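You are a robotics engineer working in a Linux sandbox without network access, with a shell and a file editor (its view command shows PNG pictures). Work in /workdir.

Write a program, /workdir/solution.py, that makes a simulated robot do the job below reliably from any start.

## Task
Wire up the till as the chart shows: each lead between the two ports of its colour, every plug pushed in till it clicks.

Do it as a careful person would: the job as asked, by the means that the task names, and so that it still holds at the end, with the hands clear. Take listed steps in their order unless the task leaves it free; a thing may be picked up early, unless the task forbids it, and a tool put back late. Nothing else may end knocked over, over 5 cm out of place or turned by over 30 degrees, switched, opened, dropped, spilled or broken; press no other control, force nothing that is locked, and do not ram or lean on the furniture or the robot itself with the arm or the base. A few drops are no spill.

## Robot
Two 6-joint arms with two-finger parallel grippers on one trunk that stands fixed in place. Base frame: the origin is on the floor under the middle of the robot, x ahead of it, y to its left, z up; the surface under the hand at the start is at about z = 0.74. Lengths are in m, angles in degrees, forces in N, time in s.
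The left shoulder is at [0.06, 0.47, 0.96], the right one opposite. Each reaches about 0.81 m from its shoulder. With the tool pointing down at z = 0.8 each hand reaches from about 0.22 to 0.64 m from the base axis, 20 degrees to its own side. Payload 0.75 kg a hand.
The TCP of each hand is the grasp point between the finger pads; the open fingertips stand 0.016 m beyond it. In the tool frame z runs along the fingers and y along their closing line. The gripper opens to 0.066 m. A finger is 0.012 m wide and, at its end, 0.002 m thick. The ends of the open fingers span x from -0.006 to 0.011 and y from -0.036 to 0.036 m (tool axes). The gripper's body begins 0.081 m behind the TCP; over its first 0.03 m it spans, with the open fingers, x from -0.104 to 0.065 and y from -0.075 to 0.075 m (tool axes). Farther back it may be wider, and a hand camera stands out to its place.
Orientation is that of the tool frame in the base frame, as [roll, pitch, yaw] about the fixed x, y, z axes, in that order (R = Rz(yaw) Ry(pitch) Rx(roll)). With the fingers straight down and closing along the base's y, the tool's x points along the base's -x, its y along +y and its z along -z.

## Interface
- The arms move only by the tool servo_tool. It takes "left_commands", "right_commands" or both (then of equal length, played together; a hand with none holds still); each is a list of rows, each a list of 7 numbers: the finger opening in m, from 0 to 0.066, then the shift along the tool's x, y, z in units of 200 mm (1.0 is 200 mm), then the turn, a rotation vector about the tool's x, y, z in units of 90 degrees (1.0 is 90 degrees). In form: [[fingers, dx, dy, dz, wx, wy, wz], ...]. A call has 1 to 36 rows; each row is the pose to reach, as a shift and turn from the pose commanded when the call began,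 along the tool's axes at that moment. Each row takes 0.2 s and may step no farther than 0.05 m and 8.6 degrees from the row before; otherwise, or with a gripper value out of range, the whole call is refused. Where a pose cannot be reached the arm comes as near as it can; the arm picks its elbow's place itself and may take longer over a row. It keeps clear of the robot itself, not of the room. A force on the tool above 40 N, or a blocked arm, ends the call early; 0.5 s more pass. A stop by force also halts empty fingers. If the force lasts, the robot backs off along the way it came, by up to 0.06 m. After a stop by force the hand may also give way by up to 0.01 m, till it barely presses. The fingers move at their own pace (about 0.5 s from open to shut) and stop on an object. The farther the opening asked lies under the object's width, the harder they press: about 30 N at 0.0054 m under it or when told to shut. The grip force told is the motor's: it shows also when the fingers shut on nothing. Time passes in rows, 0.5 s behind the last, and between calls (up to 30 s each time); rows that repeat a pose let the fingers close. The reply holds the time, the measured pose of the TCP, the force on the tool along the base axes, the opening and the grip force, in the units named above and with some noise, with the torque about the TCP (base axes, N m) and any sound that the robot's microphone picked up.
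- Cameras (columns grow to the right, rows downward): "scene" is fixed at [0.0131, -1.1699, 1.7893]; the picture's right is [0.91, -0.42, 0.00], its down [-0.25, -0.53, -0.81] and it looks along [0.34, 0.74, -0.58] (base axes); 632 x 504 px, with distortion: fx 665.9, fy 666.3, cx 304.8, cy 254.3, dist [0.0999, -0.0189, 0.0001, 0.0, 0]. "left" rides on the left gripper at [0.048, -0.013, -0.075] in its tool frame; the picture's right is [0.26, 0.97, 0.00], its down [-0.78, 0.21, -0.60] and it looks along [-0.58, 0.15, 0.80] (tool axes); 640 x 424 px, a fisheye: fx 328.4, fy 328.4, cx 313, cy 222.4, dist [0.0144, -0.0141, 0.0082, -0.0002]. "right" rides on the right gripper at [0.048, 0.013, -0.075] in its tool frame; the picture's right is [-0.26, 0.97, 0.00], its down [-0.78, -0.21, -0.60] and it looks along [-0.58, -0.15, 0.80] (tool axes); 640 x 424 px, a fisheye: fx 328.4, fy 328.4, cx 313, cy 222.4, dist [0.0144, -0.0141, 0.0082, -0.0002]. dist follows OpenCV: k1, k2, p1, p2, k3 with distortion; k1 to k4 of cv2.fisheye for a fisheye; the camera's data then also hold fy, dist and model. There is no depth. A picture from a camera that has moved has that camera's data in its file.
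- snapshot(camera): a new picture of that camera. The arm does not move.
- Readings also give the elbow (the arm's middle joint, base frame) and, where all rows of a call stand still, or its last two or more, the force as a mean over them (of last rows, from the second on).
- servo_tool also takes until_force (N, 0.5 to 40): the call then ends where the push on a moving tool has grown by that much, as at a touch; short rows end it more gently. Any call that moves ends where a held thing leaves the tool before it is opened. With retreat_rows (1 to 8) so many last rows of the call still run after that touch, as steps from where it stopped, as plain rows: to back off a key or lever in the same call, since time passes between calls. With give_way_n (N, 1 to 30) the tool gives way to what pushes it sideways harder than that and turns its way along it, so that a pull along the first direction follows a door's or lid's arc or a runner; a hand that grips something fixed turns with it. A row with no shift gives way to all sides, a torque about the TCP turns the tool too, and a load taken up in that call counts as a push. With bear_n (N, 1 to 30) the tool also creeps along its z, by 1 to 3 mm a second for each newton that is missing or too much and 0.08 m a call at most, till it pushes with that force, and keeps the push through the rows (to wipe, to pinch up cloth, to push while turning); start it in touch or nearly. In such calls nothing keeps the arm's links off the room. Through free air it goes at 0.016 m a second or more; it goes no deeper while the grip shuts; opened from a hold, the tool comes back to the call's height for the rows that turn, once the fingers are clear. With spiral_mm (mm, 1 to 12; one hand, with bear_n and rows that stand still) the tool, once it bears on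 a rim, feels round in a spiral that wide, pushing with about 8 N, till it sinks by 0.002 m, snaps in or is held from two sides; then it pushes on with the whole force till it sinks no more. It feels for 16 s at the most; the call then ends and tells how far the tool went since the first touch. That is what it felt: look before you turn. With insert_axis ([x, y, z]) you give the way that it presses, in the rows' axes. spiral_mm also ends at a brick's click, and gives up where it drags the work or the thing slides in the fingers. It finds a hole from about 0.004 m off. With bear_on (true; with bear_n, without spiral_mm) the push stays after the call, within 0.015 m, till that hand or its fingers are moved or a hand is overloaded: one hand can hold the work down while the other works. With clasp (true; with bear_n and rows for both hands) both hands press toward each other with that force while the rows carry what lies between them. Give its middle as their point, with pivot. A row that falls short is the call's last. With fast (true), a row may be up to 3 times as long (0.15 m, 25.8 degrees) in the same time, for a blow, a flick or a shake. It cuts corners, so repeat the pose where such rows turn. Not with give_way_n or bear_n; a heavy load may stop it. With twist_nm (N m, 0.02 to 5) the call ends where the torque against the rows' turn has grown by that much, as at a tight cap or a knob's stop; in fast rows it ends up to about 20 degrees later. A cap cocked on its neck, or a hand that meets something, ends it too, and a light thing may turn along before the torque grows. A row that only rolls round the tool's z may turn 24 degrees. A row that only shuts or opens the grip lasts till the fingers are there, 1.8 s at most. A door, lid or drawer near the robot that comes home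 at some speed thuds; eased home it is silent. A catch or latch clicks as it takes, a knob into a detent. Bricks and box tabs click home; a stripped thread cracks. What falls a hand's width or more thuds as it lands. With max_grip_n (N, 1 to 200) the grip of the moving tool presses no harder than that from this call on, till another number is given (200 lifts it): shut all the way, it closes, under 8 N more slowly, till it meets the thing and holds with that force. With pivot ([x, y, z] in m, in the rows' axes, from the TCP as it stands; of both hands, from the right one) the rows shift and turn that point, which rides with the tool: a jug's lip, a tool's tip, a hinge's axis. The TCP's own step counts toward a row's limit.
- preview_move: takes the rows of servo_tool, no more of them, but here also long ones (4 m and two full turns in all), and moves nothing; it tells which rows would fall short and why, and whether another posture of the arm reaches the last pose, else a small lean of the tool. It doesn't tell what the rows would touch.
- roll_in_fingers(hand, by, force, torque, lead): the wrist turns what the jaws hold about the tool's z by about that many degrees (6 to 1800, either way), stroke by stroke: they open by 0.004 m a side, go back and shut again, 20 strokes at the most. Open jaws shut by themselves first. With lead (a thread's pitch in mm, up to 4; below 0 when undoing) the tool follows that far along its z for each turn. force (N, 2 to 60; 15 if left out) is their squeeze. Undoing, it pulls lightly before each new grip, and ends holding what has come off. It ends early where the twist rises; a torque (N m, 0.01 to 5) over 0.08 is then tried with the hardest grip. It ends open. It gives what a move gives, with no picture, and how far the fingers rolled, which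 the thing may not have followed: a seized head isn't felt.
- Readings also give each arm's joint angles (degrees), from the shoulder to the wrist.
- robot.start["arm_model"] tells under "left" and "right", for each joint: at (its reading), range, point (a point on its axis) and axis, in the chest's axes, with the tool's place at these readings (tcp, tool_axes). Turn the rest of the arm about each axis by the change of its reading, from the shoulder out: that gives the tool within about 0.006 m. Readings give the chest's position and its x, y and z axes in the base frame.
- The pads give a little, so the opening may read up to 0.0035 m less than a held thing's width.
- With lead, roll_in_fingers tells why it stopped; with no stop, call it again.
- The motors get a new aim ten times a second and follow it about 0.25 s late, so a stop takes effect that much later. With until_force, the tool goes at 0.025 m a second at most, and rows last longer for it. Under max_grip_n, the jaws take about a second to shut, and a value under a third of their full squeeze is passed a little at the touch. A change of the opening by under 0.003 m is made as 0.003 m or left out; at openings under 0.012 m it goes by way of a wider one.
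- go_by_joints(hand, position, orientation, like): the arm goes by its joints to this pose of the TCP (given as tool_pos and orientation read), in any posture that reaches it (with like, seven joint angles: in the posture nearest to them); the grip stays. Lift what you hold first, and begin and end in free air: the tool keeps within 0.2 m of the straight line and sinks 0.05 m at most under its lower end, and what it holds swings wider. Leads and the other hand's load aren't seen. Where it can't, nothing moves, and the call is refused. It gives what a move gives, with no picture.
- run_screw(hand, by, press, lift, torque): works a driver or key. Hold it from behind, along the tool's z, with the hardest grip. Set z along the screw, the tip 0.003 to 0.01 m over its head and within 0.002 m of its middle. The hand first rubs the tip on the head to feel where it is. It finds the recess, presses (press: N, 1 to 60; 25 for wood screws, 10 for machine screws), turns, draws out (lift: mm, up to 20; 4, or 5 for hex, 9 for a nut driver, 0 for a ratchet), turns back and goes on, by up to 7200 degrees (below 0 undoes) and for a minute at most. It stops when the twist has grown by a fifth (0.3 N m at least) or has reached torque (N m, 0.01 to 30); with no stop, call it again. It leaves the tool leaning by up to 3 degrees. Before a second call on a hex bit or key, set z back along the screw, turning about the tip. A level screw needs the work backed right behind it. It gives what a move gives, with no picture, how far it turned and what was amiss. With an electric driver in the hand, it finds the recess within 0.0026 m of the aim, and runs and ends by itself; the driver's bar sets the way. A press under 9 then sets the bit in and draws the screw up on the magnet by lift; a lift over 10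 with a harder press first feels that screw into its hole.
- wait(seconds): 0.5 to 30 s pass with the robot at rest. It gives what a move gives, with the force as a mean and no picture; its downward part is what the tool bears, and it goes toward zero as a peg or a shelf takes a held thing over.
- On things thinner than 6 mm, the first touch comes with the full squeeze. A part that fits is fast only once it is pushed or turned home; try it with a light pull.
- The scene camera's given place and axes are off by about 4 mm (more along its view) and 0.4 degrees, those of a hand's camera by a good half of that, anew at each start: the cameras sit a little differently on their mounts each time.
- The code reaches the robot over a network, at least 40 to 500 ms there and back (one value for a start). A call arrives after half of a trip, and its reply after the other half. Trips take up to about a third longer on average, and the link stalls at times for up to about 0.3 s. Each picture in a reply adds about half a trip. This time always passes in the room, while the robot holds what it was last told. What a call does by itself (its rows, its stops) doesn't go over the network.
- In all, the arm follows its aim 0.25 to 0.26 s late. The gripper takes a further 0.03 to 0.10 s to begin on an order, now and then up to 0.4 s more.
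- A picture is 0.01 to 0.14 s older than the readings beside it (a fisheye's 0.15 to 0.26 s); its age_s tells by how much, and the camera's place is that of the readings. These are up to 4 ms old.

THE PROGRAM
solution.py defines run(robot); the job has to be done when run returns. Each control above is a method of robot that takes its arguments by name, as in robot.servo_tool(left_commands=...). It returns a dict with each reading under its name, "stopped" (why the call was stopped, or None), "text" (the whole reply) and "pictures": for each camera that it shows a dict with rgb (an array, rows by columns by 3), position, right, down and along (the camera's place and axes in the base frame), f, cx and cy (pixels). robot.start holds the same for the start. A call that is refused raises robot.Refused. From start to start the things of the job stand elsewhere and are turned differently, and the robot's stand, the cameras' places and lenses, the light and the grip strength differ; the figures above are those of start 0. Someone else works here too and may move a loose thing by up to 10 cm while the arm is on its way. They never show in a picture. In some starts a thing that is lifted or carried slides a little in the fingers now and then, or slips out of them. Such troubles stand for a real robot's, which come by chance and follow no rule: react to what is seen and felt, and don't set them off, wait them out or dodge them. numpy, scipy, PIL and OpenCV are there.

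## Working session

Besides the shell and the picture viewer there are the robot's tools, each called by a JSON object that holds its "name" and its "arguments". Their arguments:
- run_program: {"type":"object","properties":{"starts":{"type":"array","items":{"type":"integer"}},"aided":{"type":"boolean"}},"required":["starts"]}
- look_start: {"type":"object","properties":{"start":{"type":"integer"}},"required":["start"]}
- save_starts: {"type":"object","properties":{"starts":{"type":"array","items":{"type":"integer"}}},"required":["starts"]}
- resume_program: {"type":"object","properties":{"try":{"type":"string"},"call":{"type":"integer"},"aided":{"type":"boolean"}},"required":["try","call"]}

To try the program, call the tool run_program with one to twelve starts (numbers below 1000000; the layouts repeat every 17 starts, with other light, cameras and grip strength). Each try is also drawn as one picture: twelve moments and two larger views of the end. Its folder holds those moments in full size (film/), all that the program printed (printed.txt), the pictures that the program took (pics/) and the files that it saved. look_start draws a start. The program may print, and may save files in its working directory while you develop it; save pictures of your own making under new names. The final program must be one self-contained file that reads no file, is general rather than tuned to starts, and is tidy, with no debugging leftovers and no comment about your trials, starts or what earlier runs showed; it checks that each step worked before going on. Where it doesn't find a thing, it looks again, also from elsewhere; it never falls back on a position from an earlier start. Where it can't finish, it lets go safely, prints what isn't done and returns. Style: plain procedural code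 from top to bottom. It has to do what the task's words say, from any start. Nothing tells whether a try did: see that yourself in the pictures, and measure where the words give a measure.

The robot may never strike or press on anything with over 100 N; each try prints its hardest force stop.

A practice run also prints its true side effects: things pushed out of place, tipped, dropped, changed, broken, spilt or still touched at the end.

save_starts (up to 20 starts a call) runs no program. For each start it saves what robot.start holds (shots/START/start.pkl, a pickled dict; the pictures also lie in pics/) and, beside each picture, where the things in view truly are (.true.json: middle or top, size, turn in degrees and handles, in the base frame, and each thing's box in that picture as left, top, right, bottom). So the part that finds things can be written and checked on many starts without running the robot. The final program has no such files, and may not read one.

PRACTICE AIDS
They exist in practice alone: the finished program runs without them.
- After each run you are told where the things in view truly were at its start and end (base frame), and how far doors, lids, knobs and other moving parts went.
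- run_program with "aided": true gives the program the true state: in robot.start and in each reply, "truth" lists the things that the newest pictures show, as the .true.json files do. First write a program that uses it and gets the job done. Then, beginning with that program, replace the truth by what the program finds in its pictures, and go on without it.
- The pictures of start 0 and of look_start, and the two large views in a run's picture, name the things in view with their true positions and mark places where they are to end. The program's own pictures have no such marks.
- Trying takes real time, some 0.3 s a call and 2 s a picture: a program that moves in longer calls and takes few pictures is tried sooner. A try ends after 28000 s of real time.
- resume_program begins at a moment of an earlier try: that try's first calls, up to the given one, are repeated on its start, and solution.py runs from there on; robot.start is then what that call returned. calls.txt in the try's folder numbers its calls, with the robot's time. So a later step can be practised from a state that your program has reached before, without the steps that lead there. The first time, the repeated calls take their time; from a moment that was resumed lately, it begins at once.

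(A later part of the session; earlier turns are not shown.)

```bash
cd /workdir && ls -la . src dev runs && cat src/a_head.py src/b_vision.py
```

```text
.:
total 72
drwxr-xr-x 10 agent agent  4096 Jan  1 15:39 .
drwxr-xr-x 22 root  root   4096 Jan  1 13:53 ..
drwxr-xr-x  2 agent agent  4096 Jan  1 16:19 __pycache__
drwxr-xr-x  2 agent agent  4096 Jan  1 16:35 dev
drwxr-xr-x  2 agent agent  4096 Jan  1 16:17 out
drwxr-xr-x  2 agent agent  4096 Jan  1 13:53 pics
drwxr-xr-x 12 agent agent  4096 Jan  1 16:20 runs
drwxr-xr-x 19 agent agent  4096 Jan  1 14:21 shots
-rw-r--r--  1 agent agent 32670 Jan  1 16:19 solution.py
drwxr-xr-x  2 agent agent  4096 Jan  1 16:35 src
drwxr-xr-x  3 agent agent  4096 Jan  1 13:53 start0

dev:
total 164
drwxr-xr-x  2 agent agent 4096 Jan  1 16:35 .
drwxr-xr-x 10 agent agent 4096 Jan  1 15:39 ..
-rw-r--r--  1 agent agent 1936 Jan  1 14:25 base.py
-rw-r--r--  1 agent agent 3396 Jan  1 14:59 base2.py
-rwxr-xr-x  1 agent agent  160 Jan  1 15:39 build.sh
-rw-r--r--  1 agent agent  762 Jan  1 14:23 cam.py
-rw-r--r--  1 agent agent  996 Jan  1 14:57 col.py
-rw-r--r--  1 agent agent 1476 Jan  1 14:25 e1.py
-rw-r--r--  1 agent agent 1570 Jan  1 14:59 e2.py
-rw-r--r--  1 agent agent 3535 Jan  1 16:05 e3.py
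-rw-r--r--  1 agent agent 1013 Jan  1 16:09 e4.py
-rw-r--r--  1 agent agent  851 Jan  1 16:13 e5.py
-rw-r--r--  1 agent agent 2025 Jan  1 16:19 e6.py
-rw-r--r--  1 agent agent  871 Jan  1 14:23 err0.py
-rw-r--r--  1 agent agent 2121 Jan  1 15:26 geo.py
-rw-r--r--  1 agent agent 1081 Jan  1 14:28 kin.py
-rw-r--r--  1 agent agent  998 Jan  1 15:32 lib.py
-rw-r--r--  1 agent agent  767 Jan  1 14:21 mont.py
-rw-r--r--  1 agent agent 1470 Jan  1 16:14 rec.py
-rw-r--r--  1 agent agent  683 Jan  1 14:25 sheet.py
-rw-r--r--  1 agent agent  857 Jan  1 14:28 t1.py
-rw-r--r--  1 agent agent  480 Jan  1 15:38 t10.py
-rw-r--r--  1 agent agent  432 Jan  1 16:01 t11.py
-rw-r--r--  1 agent agent  707 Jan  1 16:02 t12.py
-rw-r--r--  1 agent agent 1686 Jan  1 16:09 t13.py
-rw-r--r--  1 agent agent  923 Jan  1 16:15 t14.py
-rw-r--r--  1 agent agent 1538 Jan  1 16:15 t15.py
-rw-r--r--  1 agent agent 1650 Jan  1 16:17 t16.py
-rw-r--r--  1 agent agent 1370 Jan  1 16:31 t17.py
-rw-r--r--  1 agent agent 1834 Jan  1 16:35 t18.py
-rw-r--r--  1 agent agent  840 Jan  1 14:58 t2.py
-rw-r--r--  1 agent agent 1520 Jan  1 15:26 t3.py
-rw-r--r--  1 agent agent 4781 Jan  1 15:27 t4.py
-rw-r--r--  1 agent agent 1081 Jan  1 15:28 t5.py
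-rw-r--r--  1 agent agent 2219 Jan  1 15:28 t6.py
-rw-r--r--  1 agent agent 6829 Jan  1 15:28 t7.py
-rw-r--r--  1 agent agent  752 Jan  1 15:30 t8.py
-rw-r--r--  1 agent agent  974 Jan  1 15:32 t9.py
-rw-r--r--  1 agent agent 2085 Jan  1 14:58 vis.py

runs:
total 48
drwxr-xr-x 12 agent agent 4096 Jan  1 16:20 .
drwxr-xr-x 10 agent agent 4096 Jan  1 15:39 ..
drwxr-xr-x  4 agent agent 4096 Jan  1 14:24 002_start0
drwxr-xr-x  4 agent agent 4096 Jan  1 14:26 003_start0
drwxr-xr-x  4 agent agent 4096 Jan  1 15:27 004_start0
drwxr-xr-x  4 agent agent 4096 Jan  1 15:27 004_start7
drwxr-xr-x  4 agent agent 4096 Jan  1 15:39 005_start0
drwxr-xr-x  4 agent agent 4096 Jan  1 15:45 006_start0
drwxr-xr-x  4 agent agent 4096 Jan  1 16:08 007_start0
drwxr-xr-x  4 agent agent 4096 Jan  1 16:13 008_start0
drwxr-xr-x  4 agent agent 4096 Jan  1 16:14 009_start0
drwxr-xr-x  4 agent agent 4096 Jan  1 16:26 010_start0

src:
total 64
drwxr-xr-x  2 agent agent  4096 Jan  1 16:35 .
drwxr-xr-x 10 agent agent  4096 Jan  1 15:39 ..
-rw-r--r--  1 agent agent  7768 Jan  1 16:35 a_head.py
-rw-r--r--  1 agent agent 19000 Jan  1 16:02 b_vision.py
-rw-r--r--  1 agent agent  4151 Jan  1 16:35 c_motion.py
-rw-r--r--  1 agent agent  8138 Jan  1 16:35 d_world.py
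-rw-r--r--  1 agent agent  8235 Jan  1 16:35 e_plan.py
"""Wire up the till: each of the four leads goes between the two ports of its colour."""
import itertools

import cv2
import numpy as np
from scipy import ndimage
from scipy.optimize import least_squares
from scipy.spatial.transform import Rotation

HANDS = ("left", "right")
COLOURS = ("yellow", "red", "blue", "green")
TABLE_Z = 0.74
PORT_Z = 0.7853
RAD = np.pi / 180

# A plug's frame lies in the middle of its body: x toward the tip, y across its wide side.
BODY = {"yellow": (0.015, 0.0085, 0.0065), "red": (0.015, 0.0065, 0.0065),
        "blue": (0.015, 0.0085, 0.0065), "green": (0.015, 0.0105, 0.0065)}
TIP = {"yellow": 0.011, "red": 0.008, "blue": 0.007, "green": 0.007}
ROUNDING = 0.0023
BOOT = (0.010, 0.0046, 0.003)  # length, radius at the body, radius at the cord

# A port's frame lies in the middle of its coloured plate: x into the device, z up.
PLATE = (0.01485, 0.01085, 0.0036)  # half width, half height, corner radius
HOLE = {"yellow": (0.0073, 0.0054, 0.0002), "red": (0.0038, 0.0039, 0.0037),
        "blue": (0.0073, 0.0037, 0.0002), "green": (0.0084, 0.0038, 0.0002)}

# The devices from left to right, as on the chart. Ports: how far left of the middle of the face they lie.
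# Boxes: from and to behind the face, half width, top.
DEVICES = {"cash drawer": {"ports": {"yellow": -0.085}, "boxes": [(0, 0.285, 0.125, 0.83)]},
           "printer": {"ports": {"yellow": 0.05, "red": 0.0, "blue": -0.05},
                       "boxes": [(0, 0.18, 0.08, 0.825), (0.028, 0.18, 0.068, 0.87)]},
           "till": {"ports": {"blue": 0.07, "red": 0.0, "green": -0.07},
                    "boxes": [(0, 0.2, 0.12, 0.822), (0.1, 0.2, 0.125, 1.0)]},
           "scale": {"ports": {"green": 0.055}, "boxes": [(0, 0.2, 0.105, 0.836)]}}
DECK = (0.166, 0.833)  # front edge and top of the deck that carries the arms

WOOD = np.array([130.0, 104.0, 72.0])
HUE = {"yellow": (41, 66, 0.55), "red": (-18, 13, 0.42),  # from, to, least saturation
       "blue": (205, 240, 0.42), "green": (110, 165, 0.36)}
TINT = {"yellow": (0, 1, -1.2), "red": (1, -1.15, 0), "blue": (-0.5, -0.5, 1), "green": (-1, 1, 0)}

# By how much each joint reads beyond its aim after turning up, and after turning down.
LAG = np.array([[-0.12, -0.55, -0.45, -0.1, -0.05, -0.15], [0.18, 1.35, 0.4, 0.15, 0.25, 0.15]]) * RAD
JOINT_RANGE = np.array([[-170, -100, 28, -110, 10, -168], [170, 67, 170, 110, 122, 168]])

PAD = np.array([0.003, 0.0, 0.012])  # the spot between the fingertips that holds a plug, in the tool's frame
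SIDE = {"left": 1, "right": -1}

ARM = {}
FACES = {}  # each device's face, as a frame like that of a port
PORTS = [{"device": name, "colour": colour, "offset": offset, "wired": False}
         for name, device in DEVICES.items() for colour, offset in device["ports"].items()]
LOOSE = {colour: [] for colour in COLOURS}  # the plugs on the table, the latest seen first
CELL = 0.002
GRID = np.stack(np.meshgrid(np.arange(0.1, 0.7, CELL), np.arange(-0.6, 0.6, CELL), TABLE_Z + 0.002, indexing="ij"), -1)[:, :, 0]
CORDS = np.zeros(GRID.shape[:2], int)  # for each cell of the table: 0, or the number of the colour lying there
MISSES = []  # grips that have failed, with the pose of the plug
HEARD = []


# ---------------------------------------------------------------- geometry

def rot_x(a):
    c, s = np.cos(a), np.sin(a)
    return np.array([[1, 0, 0], [0, c, -s], [0, s, c]])


def rot_y(a):
    c, s = np.cos(a), np.sin(a)
    return np.array([[c, 0, s], [0, 1, 0], [-s, 0, c]])


def rot_z(a):
    c, s = np.cos(a), np.sin(a)
    return np.array([[c, -s, 0], [s, c, 0], [0, 0, 1]])


def frame(place=(0, 0, 0), turn=np.eye(3)):
    pose = np.eye(4)
    pose[:3, :3], pose[:3, 3] = turn, place
    return pose


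def twist_frame(twist):
    return frame(twist[:3], cv2.Rodrigues(np.array(twist[3:], float))[0])


def frame_twist(pose):
    return np.r_[pose[:3, 3], Rotation.from_matrix(pose[:3, :3]).as_rotvec()]


def inverse(pose):
    return frame(-pose[:3, 3] @ pose[:3, :3], pose[:3, :3].T)


def shifted(pose, shift):
    """The pose moved along the base axes."""
    return frame(pose[:3, 3] + shift, pose[:3, :3])


def apply(pose, points):
    return points @ pose[:3, :3].T + pose[:3, 3]


def heading(pose):
    return np.arctan2(pose[1, 0], pose[0, 0])


def gap(a, b):
    return np.linalg.norm(a[:3, 3] - b[:3, 3])


def unit(v):
    return v / (np.linalg.norm(v, axis=-1, keepdims=True) + 1e-12)


# ---------------------------------------------------------------- the arms' kinematics

def read_pose(reply, hand):
    turn = Rotation.from_euler("xyz", reply[hand + "_orientation"], degrees=True)
    return frame(reply[hand + "_tool_pos"], turn.as_matrix())


def camera_pose(picture):
    u, _, v = np.linalg.svd(np.array([picture["right"], picture["down"], picture["along"]]).T)
    return frame(picture["position"], u @ v)


def set_up_arm(start, hand):
    model = start["arm_model"][hand]
    shoulder, elbow, wrist = np.array(model["point"])[[1, 3, 5]]
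    upper = elbow - shoulder
    arm = ARM[hand] = {
        "sign": np.sign(model["axis"][0][2]),
        "shoulder": shoulder + start["chest position"],
        "upper": np.linalg.norm(upper),
        "fore": np.linalg.norm(wrist - elbow),
        "tool": np.linalg.norm(model["tcp"] - wrist),
        "crank": np.arctan2(np.hypot(*upper[:2]), upper[2]) - model["at"][1] * RAD,
        "errors": np.zeros(17),
        "gain": wood_gain(start["pictures"][hand]["rgb"]),
        "opening": 0.066,
        "width": 0.066,
        "aim": read_pose(start, hand),
        "way": np.ones(6)}
    arm["mount"] = inverse(arm["aim"]) @ camera_pose(start["pictures"][hand])
    arm["joints"] = joints_for(hand, arm["aim"])


def pose_for(hand, q):
    arm = ARM[hand]
    s, turn = arm["sign"], rot_z(arm["sign"] * q[0])
    place = arm["shoulder"] + (turn @ rot_y(q[1] + arm["crank"]))[:, 2] * arm["upper"]
    turn = turn @ rot_y(q[1] + q[2])
    place = place + turn[:, 2] * arm["fore"]
    turn = turn @ rot_z(s * q[3]) @ rot_y(q[4]) @ rot_z(s * q[5])
    return frame(place + turn[:, 2] * arm["tool"], turn)


def joints_for(hand, pose):
    """Joint angles with the elbow up; beyond its reach the arm is stretched toward the pose."""
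    arm = ARM[hand]
    s, a, b = arm["sign"], arm["upper"], arm["fore"]
    wrist = pose[:3, 3] - pose[:3, 2] * arm["tool"] - arm["shoulder"]
    waist = np.arctan2(wrist[1], wrist[0])
    bend = np.arccos(np.clip((wrist @ wrist - a * a - b * b) / (2 * a * b), -1, 1))
    lean = np.arctan2(np.hypot(*wrist[:2]), wrist[2]) - np.arctan2(b * np.sin(bend), a + b * np.cos(bend))
    m = (rot_z(waist) @ rot_y(lean + bend)).T @ pose[:3, :3]
    return np.array([s * waist, lean - arm["crank"], bend + arm["crank"], s * np.arctan2(m[1, 2], m[0, 2]),
                     np.arccos(np.clip(m[2, 2], -1, 1)), s * np.arctan2(m[2, 1], -m[2, 0])])


def base_error(hand, errors):
    shoulder = frame(ARM[hand]["shoulder"])
    return shoulder @ twist_frame(np.r_[errors[12:], 0]) @ inverse(shoulder)


def true_tool(hand, q=None, errors=None):
    """Where the tool really is at these readings. The errors: 6 joint offsets, 6 of the camera's mount, 5 of the base."""
    q = ARM[hand]["joints"] if q is None else q
    errors = ARM[hand]["errors"] if errors is None else errors
    return base_error(hand, errors) @ pose_for(hand, q + errors[:6])


def true_camera(hand, q, errors=None):
    errors = ARM[hand]["errors"] if errors is None else errors
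    return true_tool(hand, q, errors) @ ARM[hand]["mount"] @ twist_frame(errors[6:12])


def readings_for(hand, pose):
    """What the joints read when the tool really is at this pose."""
    errors = ARM[hand]["errors"]
    return joints_for(hand, inverse(base_error(hand, errors)) @ pose) - errors[:6]


# ---------------------------------------------------------------- pictures

def wood_gain(rgb):
    """Gains for red, green and blue that give the table top its usual colour."""
    hue, sat, value = cv2.split(cv2.cvtColor(np.float32(rgb) / 255, cv2.COLOR_RGB2HSV))
    wood = np.float32(rgb[(hue > 22) & (hue < 44) & (sat > 0.18) & (sat < 0.62) & (value > 0.25) & (value < 0.95)])
    return WOOD / WOOD[1] / np.median(wood / wood[:, 1:2], axis=0) if len(wood) > 2000 else np.ones(3)


def fisheye(lens, angle):
    k, a2 = lens["dist"], angle * angle
    return 1 + a2 * (k[0] + a2 * (k[1] + a2 * (k[2] + a2 * k[3])))


def to_rays(lens, pixels):
    flat = (pixels - [lens["cx"], lens["cy"]]) / [lens["f"], lens["fy"]]
    angle = radius = np.linalg.norm(flat, axis=-1, keepdims=True)
    for _ in range(4):
        angle = radius / fisheye(lens, angle)
    return np.concatenate([unit(flat) * np.sin(angle), np.cos(angle)], axis=-1)


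def to_pixels(lens, points):
    angle = np.arccos(np.clip(unit(points)[..., 2:], -1, 1))
    return unit(points[..., :2]) * angle * fisheye(lens, angle) * [lens["f"], lens["fy"]] + [lens["cx"], lens["cy"]]


def sample(image, pixels, outside=0.0):
    return ndimage.map_coordinates(np.float32(image), [pixels[..., 1], pixels[..., 0]], order=1, cval=outside)


def outline(image, mask, colour):
    """Points on the rim of a colour's patches, to a fraction of a pixel, with their outward directions."""
    rows, cols = np.nonzero(mask & ~ndimage.binary_erosion(mask, border_value=1))
    down, right = np.gradient(cv2.GaussianBlur(np.float32(mask), (0, 0), 1.2))
    out = -np.c_[right[rows, cols], down[rows, cols]]
    keep = np.linalg.norm(out, axis=1) > 0.08
    points, out = np.c_[cols, rows][keep].astype(float), unit(out[keep])
    tint = cv2.GaussianBlur(image @ np.float32(TINT[colour]), (0, 0), 0.6)
    steps = np.linspace(-3, 3, 13)
    for _ in range(2):
        across = sample(tint, points[:, None] + steps[:, None] * out[:, None])
        low = across[:, -3:].mean(axis=1)
        rise = np.maximum(across[:, :3].mean(axis=1) - low, 1e-3)
        share = np.clip((across - low[:, None]) / rise[:, None], -0.1, 1.1)
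        move = 0.5 * (share.sum(axis=1) - share[:, 0] / 2 - share[:, -1] / 2) - 3
        points = points + np.clip(move, -2, 2)[:, None] * out
    keep = (rise > 10) & (abs(move) < 0.7) & (points > 4).all(axis=1) & (points < np.array(mask.shape[::-1]) - 5).all(axis=1)
    return points[keep], out[keep]


def make_view(hand, picture):
    arm = ARM[hand]
    lens = {key: picture[key] for key in ("f", "fy", "cx", "cy", "dist")}
    image = np.float32(picture["rgb"] * arm["gain"])
    hue, sat, value = cv2.split(cv2.cvtColor(cv2.GaussianBlur(image, (0, 0), 0.7) / 255, cv2.COLOR_RGB2HSV))
    view = {"hand": hand, "lens": lens, "mask": {}, "edges": {}, "sat": sat, "value": value,
            "wood": (hue > 20) & (hue < 46) & (sat > 0.28) & (value > 0.12),
            "joints": joints_for(hand, camera_pose(picture) @ inverse(arm["mount"]))}
    for colour, (first, last, least) in HUE.items():
        strength = sat * value * (((hue - first) % 360 < last - first) & (sat > least))
        mask = strength > np.maximum(0.07, 0.4 * cv2.dilate(strength, np.ones((11, 11))))
        points, out = outline(image, mask, colour)
        rays = to_rays(lens, points)
        view["mask"][colour] = mask
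        view["edges"][colour] = rays, unit(to_rays(lens, points + out) - rays)
    view["camera"] = true_camera(hand, view["joints"])
    return view


# ---------------------------------------------------------------- fitting plugs and ports to outlines
< truncated lines 349-358 >
...ne, np.maximum(behind - BOOT[0], -behind - 0.002))
    return np.minimum(box_distance(points, BODY[colour], ROUNDING), boot)


def slope(distance, points):
    return unit(np.stack([distance(points + d) - distance(points - d) for d in np.eye(points.shape[1]) * 2e-4], axis=1))


def plug_rim(colour, eye, rays):
    """For each ray: by how much it misses the plug, where it comes nearest, and the outward direction there."""
    depth, span = -rays @ eye, 0.03
    for count in (21, 7, 7):
        trials = depth[:, None] + np.linspace(-span, span, count)
        miss = plug_distance(colour, eye + trials[..., None] * rays[:, None])
        depth, span = trials[np.arange(len(rays)), miss.argmin(axis=1)], 2 * span / (count - 1)
    points = eye + depth[:, None] * rays
    out = slope(lambda p: plug_distance(colour, p), points)
    out = unit(out - rays * np.sum(out * rays, axis=1, keepdims=True))
    on_plug = points[:, 0] > 0.002 - BODY[colour][0] - BOOT[0]
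    return np.where(on_plug, miss.min(axis=1) + 0.0008 * depth, 1.0), points, out


def plate_distance(colour, points):
    return np.maximum(box_distance(points, PLATE[:2], PLATE[2]), -box_distance(points, HOLE[colour][:2], HOLE[colour][2]))


def plate_rim(colour, eye, rays):
    depth = -eye[0] / np.maximum(rays[:, 0], 1e-3)
    points = eye + depth[:, None] * rays
    flat = np.c_[np.zeros(len(rays)), slope(lambda p: plate_distance(colour, p), points[:, 1:])]
    out = unit(np.cross(np.cross([1, 0, 0], flat), rays))
    lean = np.sum(out * flat, axis=1)
    return plate_distance(colour, points[:, 1:]) * abs(lean) - 0.0009 * depth, points, out * np.sign(lean)[:, None]


def fit(view, colour, rim, guess, spread, gates=(6, 4, 3, 2, 1.5, 1.5), start=None):
    """Moves a pose till its shape lies on the colour's outline. The spread tells how far (m) and by how
    many degrees it may be off the guess, along its own axes. Gives the pose and the length of rim matched (m)."""
    rays, outs = view["edges"][colour]
    pose = guess if start is None else start
    toward = apply(inverse(view["camera"]), pose[:3, 3])
    near = (np.linalg.norm(np.cross(rays, toward), axis=1) < 0.036) & (rays @ toward > 0)
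    rays, outs = rays[near], outs[near]
    pixel = np.linalg.norm(toward) / view["lens"]["f"]
    firmness = 1 / (np.array(spread) * [1, 1, 1, RAD, RAD, RAD]) ** 2
    if len(rays) < 12:
        return pose, 0.0
    for gate in gates:
        camera = inverse(pose) @ view["camera"]
        miss, points, out = rim(colour, camera[:3, 3], rays @ camera[:3, :3].T)
        agrees = np.sum(out * (outs @ camera[:3, :3].T), axis=1) > 0.7
        weight = agrees * np.clip(1 - (miss / pixel / gate) ** 2, 0, 1) ** 2
        rows = np.c_[out, np.cross(points, out)]
        weighted = rows.T * weight / (0.8 * pixel) ** 2
        off = frame_twist(inverse(guess) @ pose)
        pose = pose @ twist_frame(np.linalg.solve(weighted @ rows + np.diag(firmness), weighted @ miss - firmness * off))
    return pose, np.sum(weight > 0.2) * pixel


def plug_points(colour):
    """Points whose hulls make up a plug's body and its boot."""
    corners = np.array(np.meshgrid([-1, 1], [-1, 1], [-1, 1])).reshape(3, -1).T
    body = (corners[:, None] * (np.array(BODY[colour]) - 0.002 * (1 - np.eye(3)))).reshape(-1, 3)
    ring = np.array([[0, np.cos(a), np.sin(a)] for a in np.arange(8) * np.pi / 4])
    back = np.array([-BODY[colour][0], 0, 0])
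    return body, np.vstack([back + ring * BOOT[1], back - [BOOT[0], 0, 0] + ring * BOOT[2]])


def lying_plug(colour, x, y, yaw, on_side):
    return frame([x, y, TABLE_Z + BODY[colour][1 if on_side else 2]], rot_z(yaw) @ rot_x(on_side * np.pi / 2))


def draw_hull(shape, pixels):
    canvas = np.zeros(shape, np.uint8)
    cv2.fillConvexPoly(canvas, cv2.convexHull(np.int32(np.round(pixels * 8))), 1, shift=3)
    return canvas


def match_plug(view, colour, spot, free):
    """The likeliest poses of a plug lying near a spot on the table, by matching its silhouette to the free mask."""
    eye, step = view["camera"][:3, 3], 0.001
    along = unit(spot - eye)
    right = unit(np.cross(along, view["camera"][:3, 1]))
    axes = np.array([right, np.cross(along, right)])
    grid = (np.stack(np.meshgrid(np.arange(101), np.arange(101)), axis=-1) - 50) * step
    patch = sample(free, to_pixels(view["lens"], apply(inverse(view["camera"]), spot + grid @ axes)))
    found = []
    for on_side in (False, True)[:1 + (colour != "red")]:
        for yaw in np.arange(0, 360, 12) * RAD:
            pose = lying_plug(colour, *spot[:2], yaw, on_side)
            ways = [apply(pose, part) - eye for part in plug_points(colour)]
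            body, boot = [draw_hull((71, 71), (w * ((spot - eye) @ along / (w @ along))[:, None]) @ axes.T / step + 35) for w in ways]
            whole = body | boot
            pattern = np.float32(whole) + 1.5 * (whole - body) - 0.8 * (cv2.dilate(whole, np.ones((7, 7))) - whole)
            _, score, _, best = cv2.minMaxLoc(cv2.matchTemplate(patch, np.float32(pattern), cv2.TM_CCORR))
            way = spot + (np.array(best) - 15) * step @ axes - eye
            place = eye + way * (spot[2] - eye[2]) / way[2]
            found.append((score / pattern.clip(0).sum(), on_side, lying_plug(colour, *place[:2], yaw, on_side)))
    return sorted(found, key=lambda f: -f[0])


def plug_look(view, colour, pose):
    """How well a plug at this pose explains the picture: the share of its body and of its boot in its colour,
    the share of that colour where its metal tip would be, and its silhouette."""
    mask = view["mask"][colour]
    local = inverse(view["camera"]) @ pose
    body, boot = [draw_hull(mask.shape, to_pixels(view["lens"], apply(local, part))) > 0 for part in plug_points(colour)]
    return mask[body].sum() / max(body.sum(), 1), mask[boot & ~body].mean() if (boot & ~body).any() else 1.0, body | boot


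def find_plugs(view, colour, rough=False):
    """The plugs of a colour that lie on the table, each as a dict with its pose. Rough: the camera's pose is still in doubt."""
    free = view["mask"][colour].copy()
    eye, turn = view["camera"][:3, 3], view["camera"][:3, :3]
    thickness = cv2.distanceTransform(np.uint8(free), cv2.DIST_L2, 5)
    rows, cols = np.nonzero((thickness > 2.5) & (thickness >= cv2.dilate(thickness, np.ones((7, 7)))))
    rays = to_rays(view["lens"], np.c_[cols, rows].astype(float)) @ turn.T
    depth = (TABLE_Z + 0.0065 - eye[2]) / np.minimum(rays[:, 2], -1e-3)
    spots, radius = eye + rays * depth[:, None], thickness[rows, cols] * depth / view["lens"]["f"]
    likely = (radius > 0.0042) & (radius < 0.017) & (depth < 0.5) & (rays[:, 2] < -0.3) & (spots[:, 0] < 0.72)
    spread = (0.02, 0.02, 0.02, 4, 4, 20) if rough else (0.01, 0.01, 0.002, 4, 3, 20)
    plugs, tried = [], []
    for i in sorted(np.nonzero(likely)[0], key=lambda i: -radius[i]):
        if not free[rows[i], cols[i]] or any(np.linalg.norm(spots[i] - t) < 0.012 for t in tried):
            continue
        tried.append(spots[i])
        matches, fits = match_plug(view, colour, spots[i], free), []
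        for score, on_side, guess in matches:
            if score < max(0.5, matches[0][0] - 0.12) or len(fits) == 4:
                break
            if any(on_side == f["on_side"] and guess[:3, 0] @ f["pose"][:3, 0] > 0.8 for f in fits):
                continue
            order = [0, 2, 1, 3, 5, 4] if on_side else range(6)
            pose, rim = fit(view, colour, plug_rim, guess, np.array(spread)[order])
            body, boot, shape = plug_look(view, colour, pose)
            off = abs(pose[2, 3] - guess[2, 3]) / spread[2]
            fits.append({"colour": colour, "pose": pose, "on_side": on_side, "rim": rim, "filled": body, "shape": shape,
                         "merit": rim / 0.11 + body + 0.5 * boot - 0.02 * off ** 2 - 0.04 * on_side})
        best = max(fits, key=lambda f: f["merit"], default=None)
        if best and best["rim"] > 0.045 and best["filled"] > 0.7 and free[best["shape"]].mean() > 0.6:
            shape = best.pop("shape")
            free &= ~shape
            around = ndimage.binary_dilation(shape, iterations=6) & ~ndimage.binary_dilation(shape, iterations=2)
            if view["wood"][around].mean() > 0.35:
                plugs.append(best)
    return plugs


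def find_ports(view, colour, rough=False):
    """The poses of the empty ports of a colour that are wholly in sight."""
    eye, turn = view["camera"][:3, 3], view["camera"][:3, :3]
    labels, _ = ndimage.label(view["mask"][colour])
    ports = []
    for label, box in enumerate(ndimage.find_objects(labels), 1):
        patch = labels[box] == label
        if not 80 < patch.sum() < 12000:
            continue
        pixels = np.argwhere(patch)[:, ::-1] + [box[1].start, box[0].start]
        hull = cv2.convexHull(np.int32(pixels))
        area = cv2.contourArea(hull) + cv2.arcLength(hull, True) / 2
        ray = turn @ to_rays(view["lens"], pixels.mean(axis=0))
        if not 0.5 < patch.sum() / area < 0.99 or ray[0] < 0.2:
            continue
        fits = []
        for yaw in (0, -25 * RAD, 25 * RAD):
            facing = max(ray @ rot_z(yaw)[:, 0], 0.1)
            place = eye + ray * view["lens"]["f"] * np.sqrt(4 * PLATE[0] * PLATE[1] * facing / area)
            if abs(place[2] - PORT_Z) > 0.06 or not 0.3 < place[0] < 0.75:
                continue
            if not rough:
                place = eye + ray * (PORT_Z - eye[2]) / ray[2] if ray[2] < -0.25 else place
            spread = (0.03, 0.03, 0.03, 4, 4, 15) if rough else (0.02, 0.02, 0.002, 0.3, 0.3, 15)
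            pose, rim = fit(view, colour, plate_rim, frame(place, rot_z(yaw)), spread, (8, 5, 3, 2, 1.5, 1.5))
            whole = (cv2.arcLength(hull, True) + 2 * np.sqrt(np.pi * max(area - patch.sum(), 0))) * gap(pose, view["camera"]) / view["lens"]["f"]
            fits.append((rim / whole, pose))
        share, pose = max(fits, key=lambda f: f[0], default=(0, None))
        if share > 0.55 and abs(pose[2, 3] - PORT_Z) < (0.04 if rough else 0.008) and plate_look(view, colour, pose):
            ports.append(pose)
    return ports


def plate_look(view, colour, pose):
    """Whether the picture shows this colour all over the plate, but neither in its hole nor around it."""
    grid = np.array(np.meshgrid(np.linspace(-0.018, 0.018, 25), np.linspace(-0.014, 0.014, 21))).reshape(2, -1).T
    seen = sample(view["mask"][colour], to_pixels(view["lens"], apply(inverse(view["camera"]) @ pose, np.c_[np.zeros(len(grid)), grid])))
    distance, hole = plate_distance(colour, grid), box_distance(grid, HOLE[colour][:2], HOLE[colour][2]) < -0.0015
    return seen[distance < -0.0015].mean() > 0.88 and seen[hole].mean() < 0.5 and seen[(distance > 0.0015) & ~hole].mean() < 0.25


# ---------------------------------------------------------------- calibration

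def group_sightings(views, rough):
    """Gathers what the views show into landmarks: (height, [(view, place in its camera's frame), ...])."""
    marks = []
    for view in views:
        view["camera"] = true_camera(view["hand"], view["joints"])
        for colour in COLOURS:
            sights = [("port", PORT_Z, pose) for pose in find_ports(view, colour, rough)]
            sights += [("plug", TABLE_Z + BODY[colour][1 if p["on_side"] else 2], p["pose"])
                       for p in find_plugs(view, colour, rough) if p["filled"] > 0.88 and p["rim"] > 0.07]
            for kind, height, pose in sights:
                sight = (view, apply(inverse(view["camera"]), pose[:3, 3]))
                marks.append({"kind": (kind, colour), "height": height, "sights": [sight]})
    return marks


def mark_place(mark):
    return np.median([apply(true_camera(view["hand"], view["joints"]), local) for view, local in mark["sights"]], axis=0)


def merge_marks(marks, reach):
    """Joins sightings of one kind from different views, the nearest first."""
    marks = [dict(mark, place=mark_place(mark)) for mark in marks]
    while True:
        pairs = [(np.linalg.norm(a["place"] - b["place"]) / reach[a["kind"][0]], i, j)
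                 for i, a in enumerate(marks) for j, b in enumerate(marks[:i])
                 if a["kind"] == b["kind"] and not any(u is v for u, _ in a["sights"] for v, _ in b["sights"])]
        if not pairs or min(pairs)[0] > 1:
            return marks
        _, i, j = min(pairs)
        other = marks.pop(i)
        marks[j]["sights"] = marks[j]["sights"] + other["sights"]
        marks[j]["place"] = mark_place(marks[j])


def adjust(views, marks):
    """Finds the arms' errors that make all sightings of each landmark agree."""
    spread = np.r_[np.array([1, 0.7, 0.7, 3, 2, 3]) * RAD, [0.0012] * 3, [0.2 * RAD] * 3, [0.003] * 3, [0.4 * RAD] * 2]
    sights = [(k, next(i for i, v in enumerate(views) if v is view), local)
              for k, mark in enumerate(marks) for view, local in mark["sights"]]
    which, where, local = (np.array(column) for column in zip(*sights))
    heights = np.array([mark["height"] for mark in marks])
    sure = np.array([0.0005 if mark["kind"][0] == "port" else 0.001 for mark in marks])
    ranges = np.linalg.norm(local, axis=1, keepdims=True)
    ways = local / ranges

    def misfit(x):
        errors = dict(zip(HANDS, x.reshape(2, -1) * spread))
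        cameras = np.array([true_camera(v["hand"], v["joints"], errors[v["hand"]]) for v in views])[where]
        places = np.einsum("nij,nj->ni", cameras[:, :3, :3], local) + cameras[:, :3, 3]
        along = np.einsum("nij,nj->ni", cameras[:, :3, :3], ways)
        outer = along[:, :, None] * along[:, None, :]
        root = (np.eye(3) - outer) / (0.0003 + 0.0015 * ranges[..., None]) + outer / (0.15 * ranges[..., None] ** 2)
        info, pull = np.zeros((len(marks), 3, 3)), np.zeros((len(marks), 3))
        info[:, 2, 2], pull[:, 2] = 1 / sure ** 2, heights / sure ** 2
        np.add.at(info, which, root @ root)
        np.add.at(pull, which, np.einsum("nij,nj->ni", root @ root, places))
        best = np.linalg.solve(info, pull[..., None])[..., 0]
        return np.r_[np.einsum("nij,nj->ni", root, places - best[which]).ravel(), (best[:, 2] - heights) / sure, x]

    x = np.concatenate([ARM[hand]["errors"] / spread for hand in HANDS])
    for loss in ("soft_l1", "cauchy"):
        x = least_squares(misfit, x, loss=loss, f_scale=2.0, max_nfev=25).x
    for hand, errors in zip(HANDS, x.reshape(2, -1) * spread):
        ARM[hand]["errors"] = errors
    return np.median(abs(misfit(x)[:3 * len(sights)]))


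def calibrate(views):
    """Works out the arms' errors from the plugs and ports in the views. Gives the landmarks."""
    sightings = group_sightings(views, True)
    adjust(views, sightings)
    adjust(views, merge_marks(sightings, {"port": 0.05, "plug": 0.015}))
    adjust(views, merge_marks(sightings, {"port": 0.03, "plug": 0.012}))
    marks = merge_marks(group_sightings(views, False), {"port": 0.02, "plug": 0.008})
    return marks, adjust(views, marks)
```

```bash
cd /workdir && cat src/c_motion.py src/d_world.py
```

```text
# ---------------------------------------------------------------- moving

def tool_turn(yaw, tilt, lean=0.0):
    """The fingers point down and by the tilt toward the heading; the camera looks that way from behind them."""
    return rot_z(yaw) @ rot_x(lean) @ rot_y(np.pi - tilt)


def backed(pose, distance):
    return pose @ frame((0, 0, -distance))


def joint_room(q):
    """By how many degrees the joints stay within their working range; below zero they do not."""
    return min((q / RAD - JOINT_RANGE[0]).min(), (JOINT_RANGE[1] - q / RAD).min())


def between(a, b, step, turn):
    """Poses along the straight way from a to b, b included."""
    way = frame_twist(inverse(a) @ b)
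    count = int(max(1, np.ceil(np.linalg.norm(way[:3]) / step), np.ceil(np.linalg.norm(way[3:]) / turn)))
    return [a @ twist_frame(way * k / count) for k in range(1, count + 1)]


def swing(a, b):
    """Readings along the way on which every joint turns evenly."""
    count = int(np.ceil(abs((b - a) * [1.3, 1.3, 1, 0.8, 0.8, 0.7]).max() / (4 * RAD))) + 1
    return [a + (b - a) * k / count for k in range(1, count + 1)]


def listen(reply):
    HEARD.append(str(reply.get("heard", "")))
    return reply


def trailing(way):
    return np.where(way > 0, *LAG)


def send(robot, hand, aims, **options):
    """Gives the motors these aims one after the other, in as many rows and calls as that takes."""
    arm = ARM[hand]
    aims = [pose for a, b in zip([arm["aim"]] + aims, aims) for pose in between(a, b, 0.047, 8 * RAD)]
    for first in range(0, len(aims), 36):
        part = aims[first:first + 36]
        ways = [frame_twist(inverse(arm["aim"]) @ aim) for aim in part]
        rows = [[float(v) for v in (arm["opening"], *way[:3] / 0.2, *way[3:] / (np.pi / 2))] for way in ways]
        reply = listen(robot.servo_tool(**{hand + "_commands": rows}, **options))
        arm["joints"], arm["width"] = joints_for(hand, read_pose(reply, hand)), reply[hand + "_gripper_width"]
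        arm["force"] = np.array(reply.get(hand + "_mean force", reply[hand + "_ft_force"]))
        if "the measured one" in reply["text"]:
            arm["aim"] = read_pose(reply, hand)
        elif reply["stopped"] or "out of reach" in reply["text"]:
            arm["aim"] = pose_for(hand, arm["joints"] - trailing(arm["way"]))
        else:
            arm["aim"] = part[-1]
            continue
        raise RuntimeError(f"the {hand} arm was held up")


def follow(robot, hand, path):
    """Takes the joints through these readings. Each joint trails its aim by its friction, so the aim runs ahead."""
    arm = ARM[hand]
    aim, last, aims = joints_for(hand, arm["aim"]), arm["joints"], []
    for q in path:
        moves = abs(q - last) > 0.03 * RAD
        arm["way"] = np.where(moves, np.sign(q - last), arm["way"])
        aim = np.where(moves, q - trailing(arm["way"]), aim)
        last = np.where(moves, q, last)
        aims.append(pose_for(hand, aim))
    send(robot, hand, aims + aims[-1:] * 2)


def go_straight(robot, hand, *poses, step=0.02):
    stops = [true_tool(hand), *poses]
    follow(robot, hand, [readings_for(hand, pose) for a, b in zip(stops, stops[1:]) for pose in between(a, b, step, 6 * RAD)])


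def nudge(robot, hand, pose):
    """A small step: the aim moves by what is missing, and through most of the play of a joint that has to turn back."""
    arm = ARM[hand]
    step = readings_for(hand, pose) - arm["joints"]
    back = (step * arm["way"] < 0) & (abs(step) > np.array([0.08, 0.1, 0.12, 0.6, 0.4, 0.6]) * RAD)
    arm["way"] = np.where(back, -arm["way"], arm["way"])
    aim = joints_for(hand, arm["aim"]) + step + 0.6 * back * arm["way"] * (LAG[1] - LAG[0])
    send(robot, hand, [pose_for(hand, aim)] * 3)


def ease_off(robot, hand):
    """Takes the push off the tool without moving it."""
    arm = ARM[hand]
    send(robot, hand, [pose_for(hand, arm["joints"] - trailing(arm["way"]))] * 2)


def set_fingers(robot, hand, opening):
    ARM[hand]["opening"] = opening
    send(robot, hand, [ARM[hand]["aim"]] * 5)


def look(robot, hand):
    return make_view(hand, listen(robot.snapshot(camera=hand))["pictures"][hand])


# ---------------------------------------------------------------- what stands where

def port_pose(port):
    return FACES[port["device"]] @ frame((0, port["offset"], 0))


def note_port(port, pose):
    FACES[port["device"]] = frame(pose[:3, 3], rot_z(heading(pose))) @ frame((0, -port["offset"], 0))


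def empty_ports(colour):
    return [port for port in PORTS if port["colour"] == colour and not port["wired"]]


def seated(port):
    """The pose of a plug that is home in this port."""
    return port_pose(port) @ frame((-BODY[port["colour"]][0], 0, 0))


def plug_box(colour, pose):
    length = BODY[colour][0] + (TIP[colour] + BOOT[0]) / 2
    return pose @ frame(((TIP[colour] - BOOT[0]) / 2, 0, 0)), (length, *BODY[colour][1:])


def device_boxes():
    return [(face @ frame(((front + back) / 2, 0, top - 0.2 - PORT_Z)), ((back - front) / 2, half, 0.2))
            for name, face in FACES.items() for front, back, half, top in DEVICES[name]["boxes"]]


def obstacles(loose=()):
    """The boxes to keep clear of: the deck, the devices, the plugs in them and these loose plugs."""
    boxes = [(frame((DECK[0] - 0.5, 0, DECK[1] - 0.02)), (0.5, 1.0, 0.02))] + device_boxes()
    boxes += [plug_box(port["colour"], seated(port)) for port in PORTS if port["wired"]]
    return boxes + [plug_box(plug["colour"], plug["pose"]) for plug in loose]


def clearance(points, boxes):
    into = np.array([inverse(pose) for pose, _ in boxes])
    local = points @ into[:, :3, :3].transpose(0, 2, 1) + into[:, None, :3, 3]
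    return box_distance(local, np.array([half for _, half in boxes])[:, None], 0).min()


def hand_points(opening):
    """Points on the outside of the gripper in the tool's frame; the first eight are the corners of the fingertips."""
    fingers = [(x, side * (opening / 2 + y), 0.016 - t) for t in (0, 0.008, 0.016, 0.03, 0.045, 0.06, 0.075)
               for x in (-0.002 - 0.2 * t, 0.008 + 0.32 * t) for y in (0, 0.002 + 0.37 * t) for side in (-1, 1)]
    wide = max(0.064, opening / 2 + 0.042)
    body = [(x, y * wide, z) for z in (-0.081, -0.12) for y in (-1, -0.5, 0, 0.5, 1) for x in (-0.035, 0, 0.035)]
    ends = [(x, y, z) for z in (-0.081, -0.12) for y in (-0.035, 0, 0.035) for x in (-0.104, -0.07, 0.065)]
    return np.array(fingers + body + ends)


def cords_at(points):
    cells = np.round((points[..., :2] - GRID[0, 0, :2]) / CELL).astype(int).clip(0, np.array(CORDS.shape) - 1)
    return CORDS[cells[..., 0], cells[..., 1]]


def on_open_table(view, plug):
    """False for what only seems to lie on the table: a spot inside a device, or one behind a plug that is home."""
    eye, place = view["camera"][:3, 3], plug["pose"][:3, 3]
    homes = [seated(port)[:3, 3] for port in PORTS if port["wired"] and port["colour"] == plug["colour"]]
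    return (clearance(place[None], obstacles()[:1] + device_boxes()) > 0
            and all(np.linalg.norm(np.cross(home - eye, unit(place - eye))) > 0.012 for home in homes))


def take_in(view):
    """Brings the loose plugs and the map of the cords up to date. Gives the plugs that the view shows."""
    shown, bodies = [], np.zeros(view["wood"].shape, bool)
    for colour in COLOURS:
        seen = [plug for plug in find_plugs(view, colour) if on_open_table(view, plug)]
        seen = sorted(seen, key=lambda plug: -plug["merit"])[:len(empty_ports(colour))]
        kept = []
        for plug in LOOSE[colour]:
            shape = plug_look(view, colour, plug["pose"])[2]
            gone = shape.sum() > 50 and (view["wood"] & ~view["mask"][colour])[shape].mean() > 0.8
            if not gone and all(gap(plug["pose"], other["pose"]) > 0.013 for other in seen):
                kept.append(plug)
        LOOSE[colour] = (seen + kept)[:len(empty_ports(colour))]
        for plug in LOOSE[colour]:
            bodies |= ndimage.binary_dilation(plug_look(view, colour, plug["pose"])[2], iterations=4)
        shown += seen
    local = apply(inverse(view["camera"]), GRID)
    pixels, near = to_pixels(view["lens"], local), np.linalg.norm(local, axis=-1) < 0.4
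    CORDS[near & (sample(view["wood"] | bodies, pixels) > 0.5)] = 0
    for number, colour in enumerate(COLOURS, 1):
        CORDS[near & (sample(view["mask"][colour] & ~bodies, pixels) > 0.5)] = number
    return shown


def place_devices(marks, views):
    """Sets the devices' faces from the ports among the landmarks. False if they do not add up to the chart."""
    places = {}
    for colour in COLOURS:
        found = sorted((mark for mark in marks if mark["kind"] == ("port", colour)), key=lambda mark: -len(mark["sights"]))
        found = [mark_place(mark) for mark in found]
        pair = found[:1] + [place for place in found if np.linalg.norm(place - found[0]) > 0.04][:1]
        if len(pair) < 2:
            return False
        for port, place in zip(empty_ports(colour), sorted(pair, key=lambda place: -place[1])):
            places[port["device"], colour] = place
    for name, device in DEVICES.items():
        spots = np.array([places[name, colour] for colour in device["ports"]])
        offsets = np.array(list(device["ports"].values()))
        if len(spots) > 1:
            yaw = np.arctan2(spots[-1, 0] - spots[0, 0], spots[0, 1] - spots[-1, 1])
        else:
            poses = [(gap(pose, view["camera"]), pose) for view in views for pose in find_ports(view, *device["ports"])
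                     if np.linalg.norm(pose[:3, 3] - spots[0]) < 0.03]
            yaw = np.average([heading(pose) for _, pose in poses], weights=[far ** -4 for far, _ in poses]) if poses else 0.0
        middles = spots - offsets[:, None] * rot_z(yaw)[:, 1]
        if np.ptp(middles, axis=0).max() > 0.012:
            return False
        FACES[name] = frame([*middles.mean(axis=0)[:2], PORT_Z], rot_z(yaw))
    return True


# ---------------------------------------------------------------- routes

def post(hand, x, y, z, yaw, tilt):
    """A pose given for the left hand in metres and degrees, mirrored for the right one."""
    return frame((x, y * SIDE[hand], z), tool_turn(yaw * SIDE[hand] * RAD, tilt * RAD))


def route_margin(hand, path):
    """How far (m) the gripper stays off things along these readings."""
    points, boxes = hand_points(max(ARM[hand]["opening"], ARM[hand]["width"])), obstacles()
    points = np.vstack([points, PAD + [[-0.028, 0, 0.012], [0.025, 0, 0]]]) if ARM[hand]["opening"] == 0 else points
    places = [apply(true_tool(hand, q), points) for q in path]
    return min(min(clearance(place, boxes), place[:, 2].min() - TABLE_Z - 0.02) for place in places)


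def travel(robot, hand, goal):
    """Goes through free air by the lowest route that keeps clear of things."""
    arm, here = ARM[hand], true_tool(hand)
    last = readings_for(hand, goal)
    enough = min(0.025, route_margin(hand, [arm["joints"]]), route_margin(hand, [last])) - 0.003
    routes = []
    for inward, up in ((0, 0), (0, 0.025), (0.4, 0.025), (0, 0.06), (0.6, 0.06), (1, 0.11), (1, 0.17)):
        vias = [shifted(pose, (inward * (0.31 - pose[0, 3]), 0, np.clip(0.82 + up - pose[2, 3], 0, up))) for pose in (here, goal)]
        stops = [arm["joints"]] + [readings_for(hand, via) for via in vias if up] + [last]
        path = [q for a, b in zip(stops, stops[1:]) for q in swing(a, b)]
        routes.append((route_margin(hand, path), path))
        if routes[-1][0] >= enough and all(joint_room(q) > -3 for q in stops[1:]):
            break
    else:
        margin, path = max(routes, key=lambda route: route[0])
        if margin < min(0, enough):
            raise RuntimeError(f"the {hand} arm has no free route")
    far = abs(last - arm["joints"]) > 3 * RAD
    follow(robot, hand, path)
    # What the joints are still off after a long way tells where their aim really is.
    arm["aim"] = pose_for(hand, joints_for(hand, arm["aim"]) + 0.4 * far * (arm["joints"] - last))


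def take_turn(robot, hand):
    """Parks the other arm, so that this one has the table to itself."""
    other = HANDS[1 - HANDS.index(hand)]
    parked = post(other, 0.28, 0.46, 1.0, 0, 0)
    if gap(true_tool(other), parked) > 0.05:
        travel(robot, other, parked)
```

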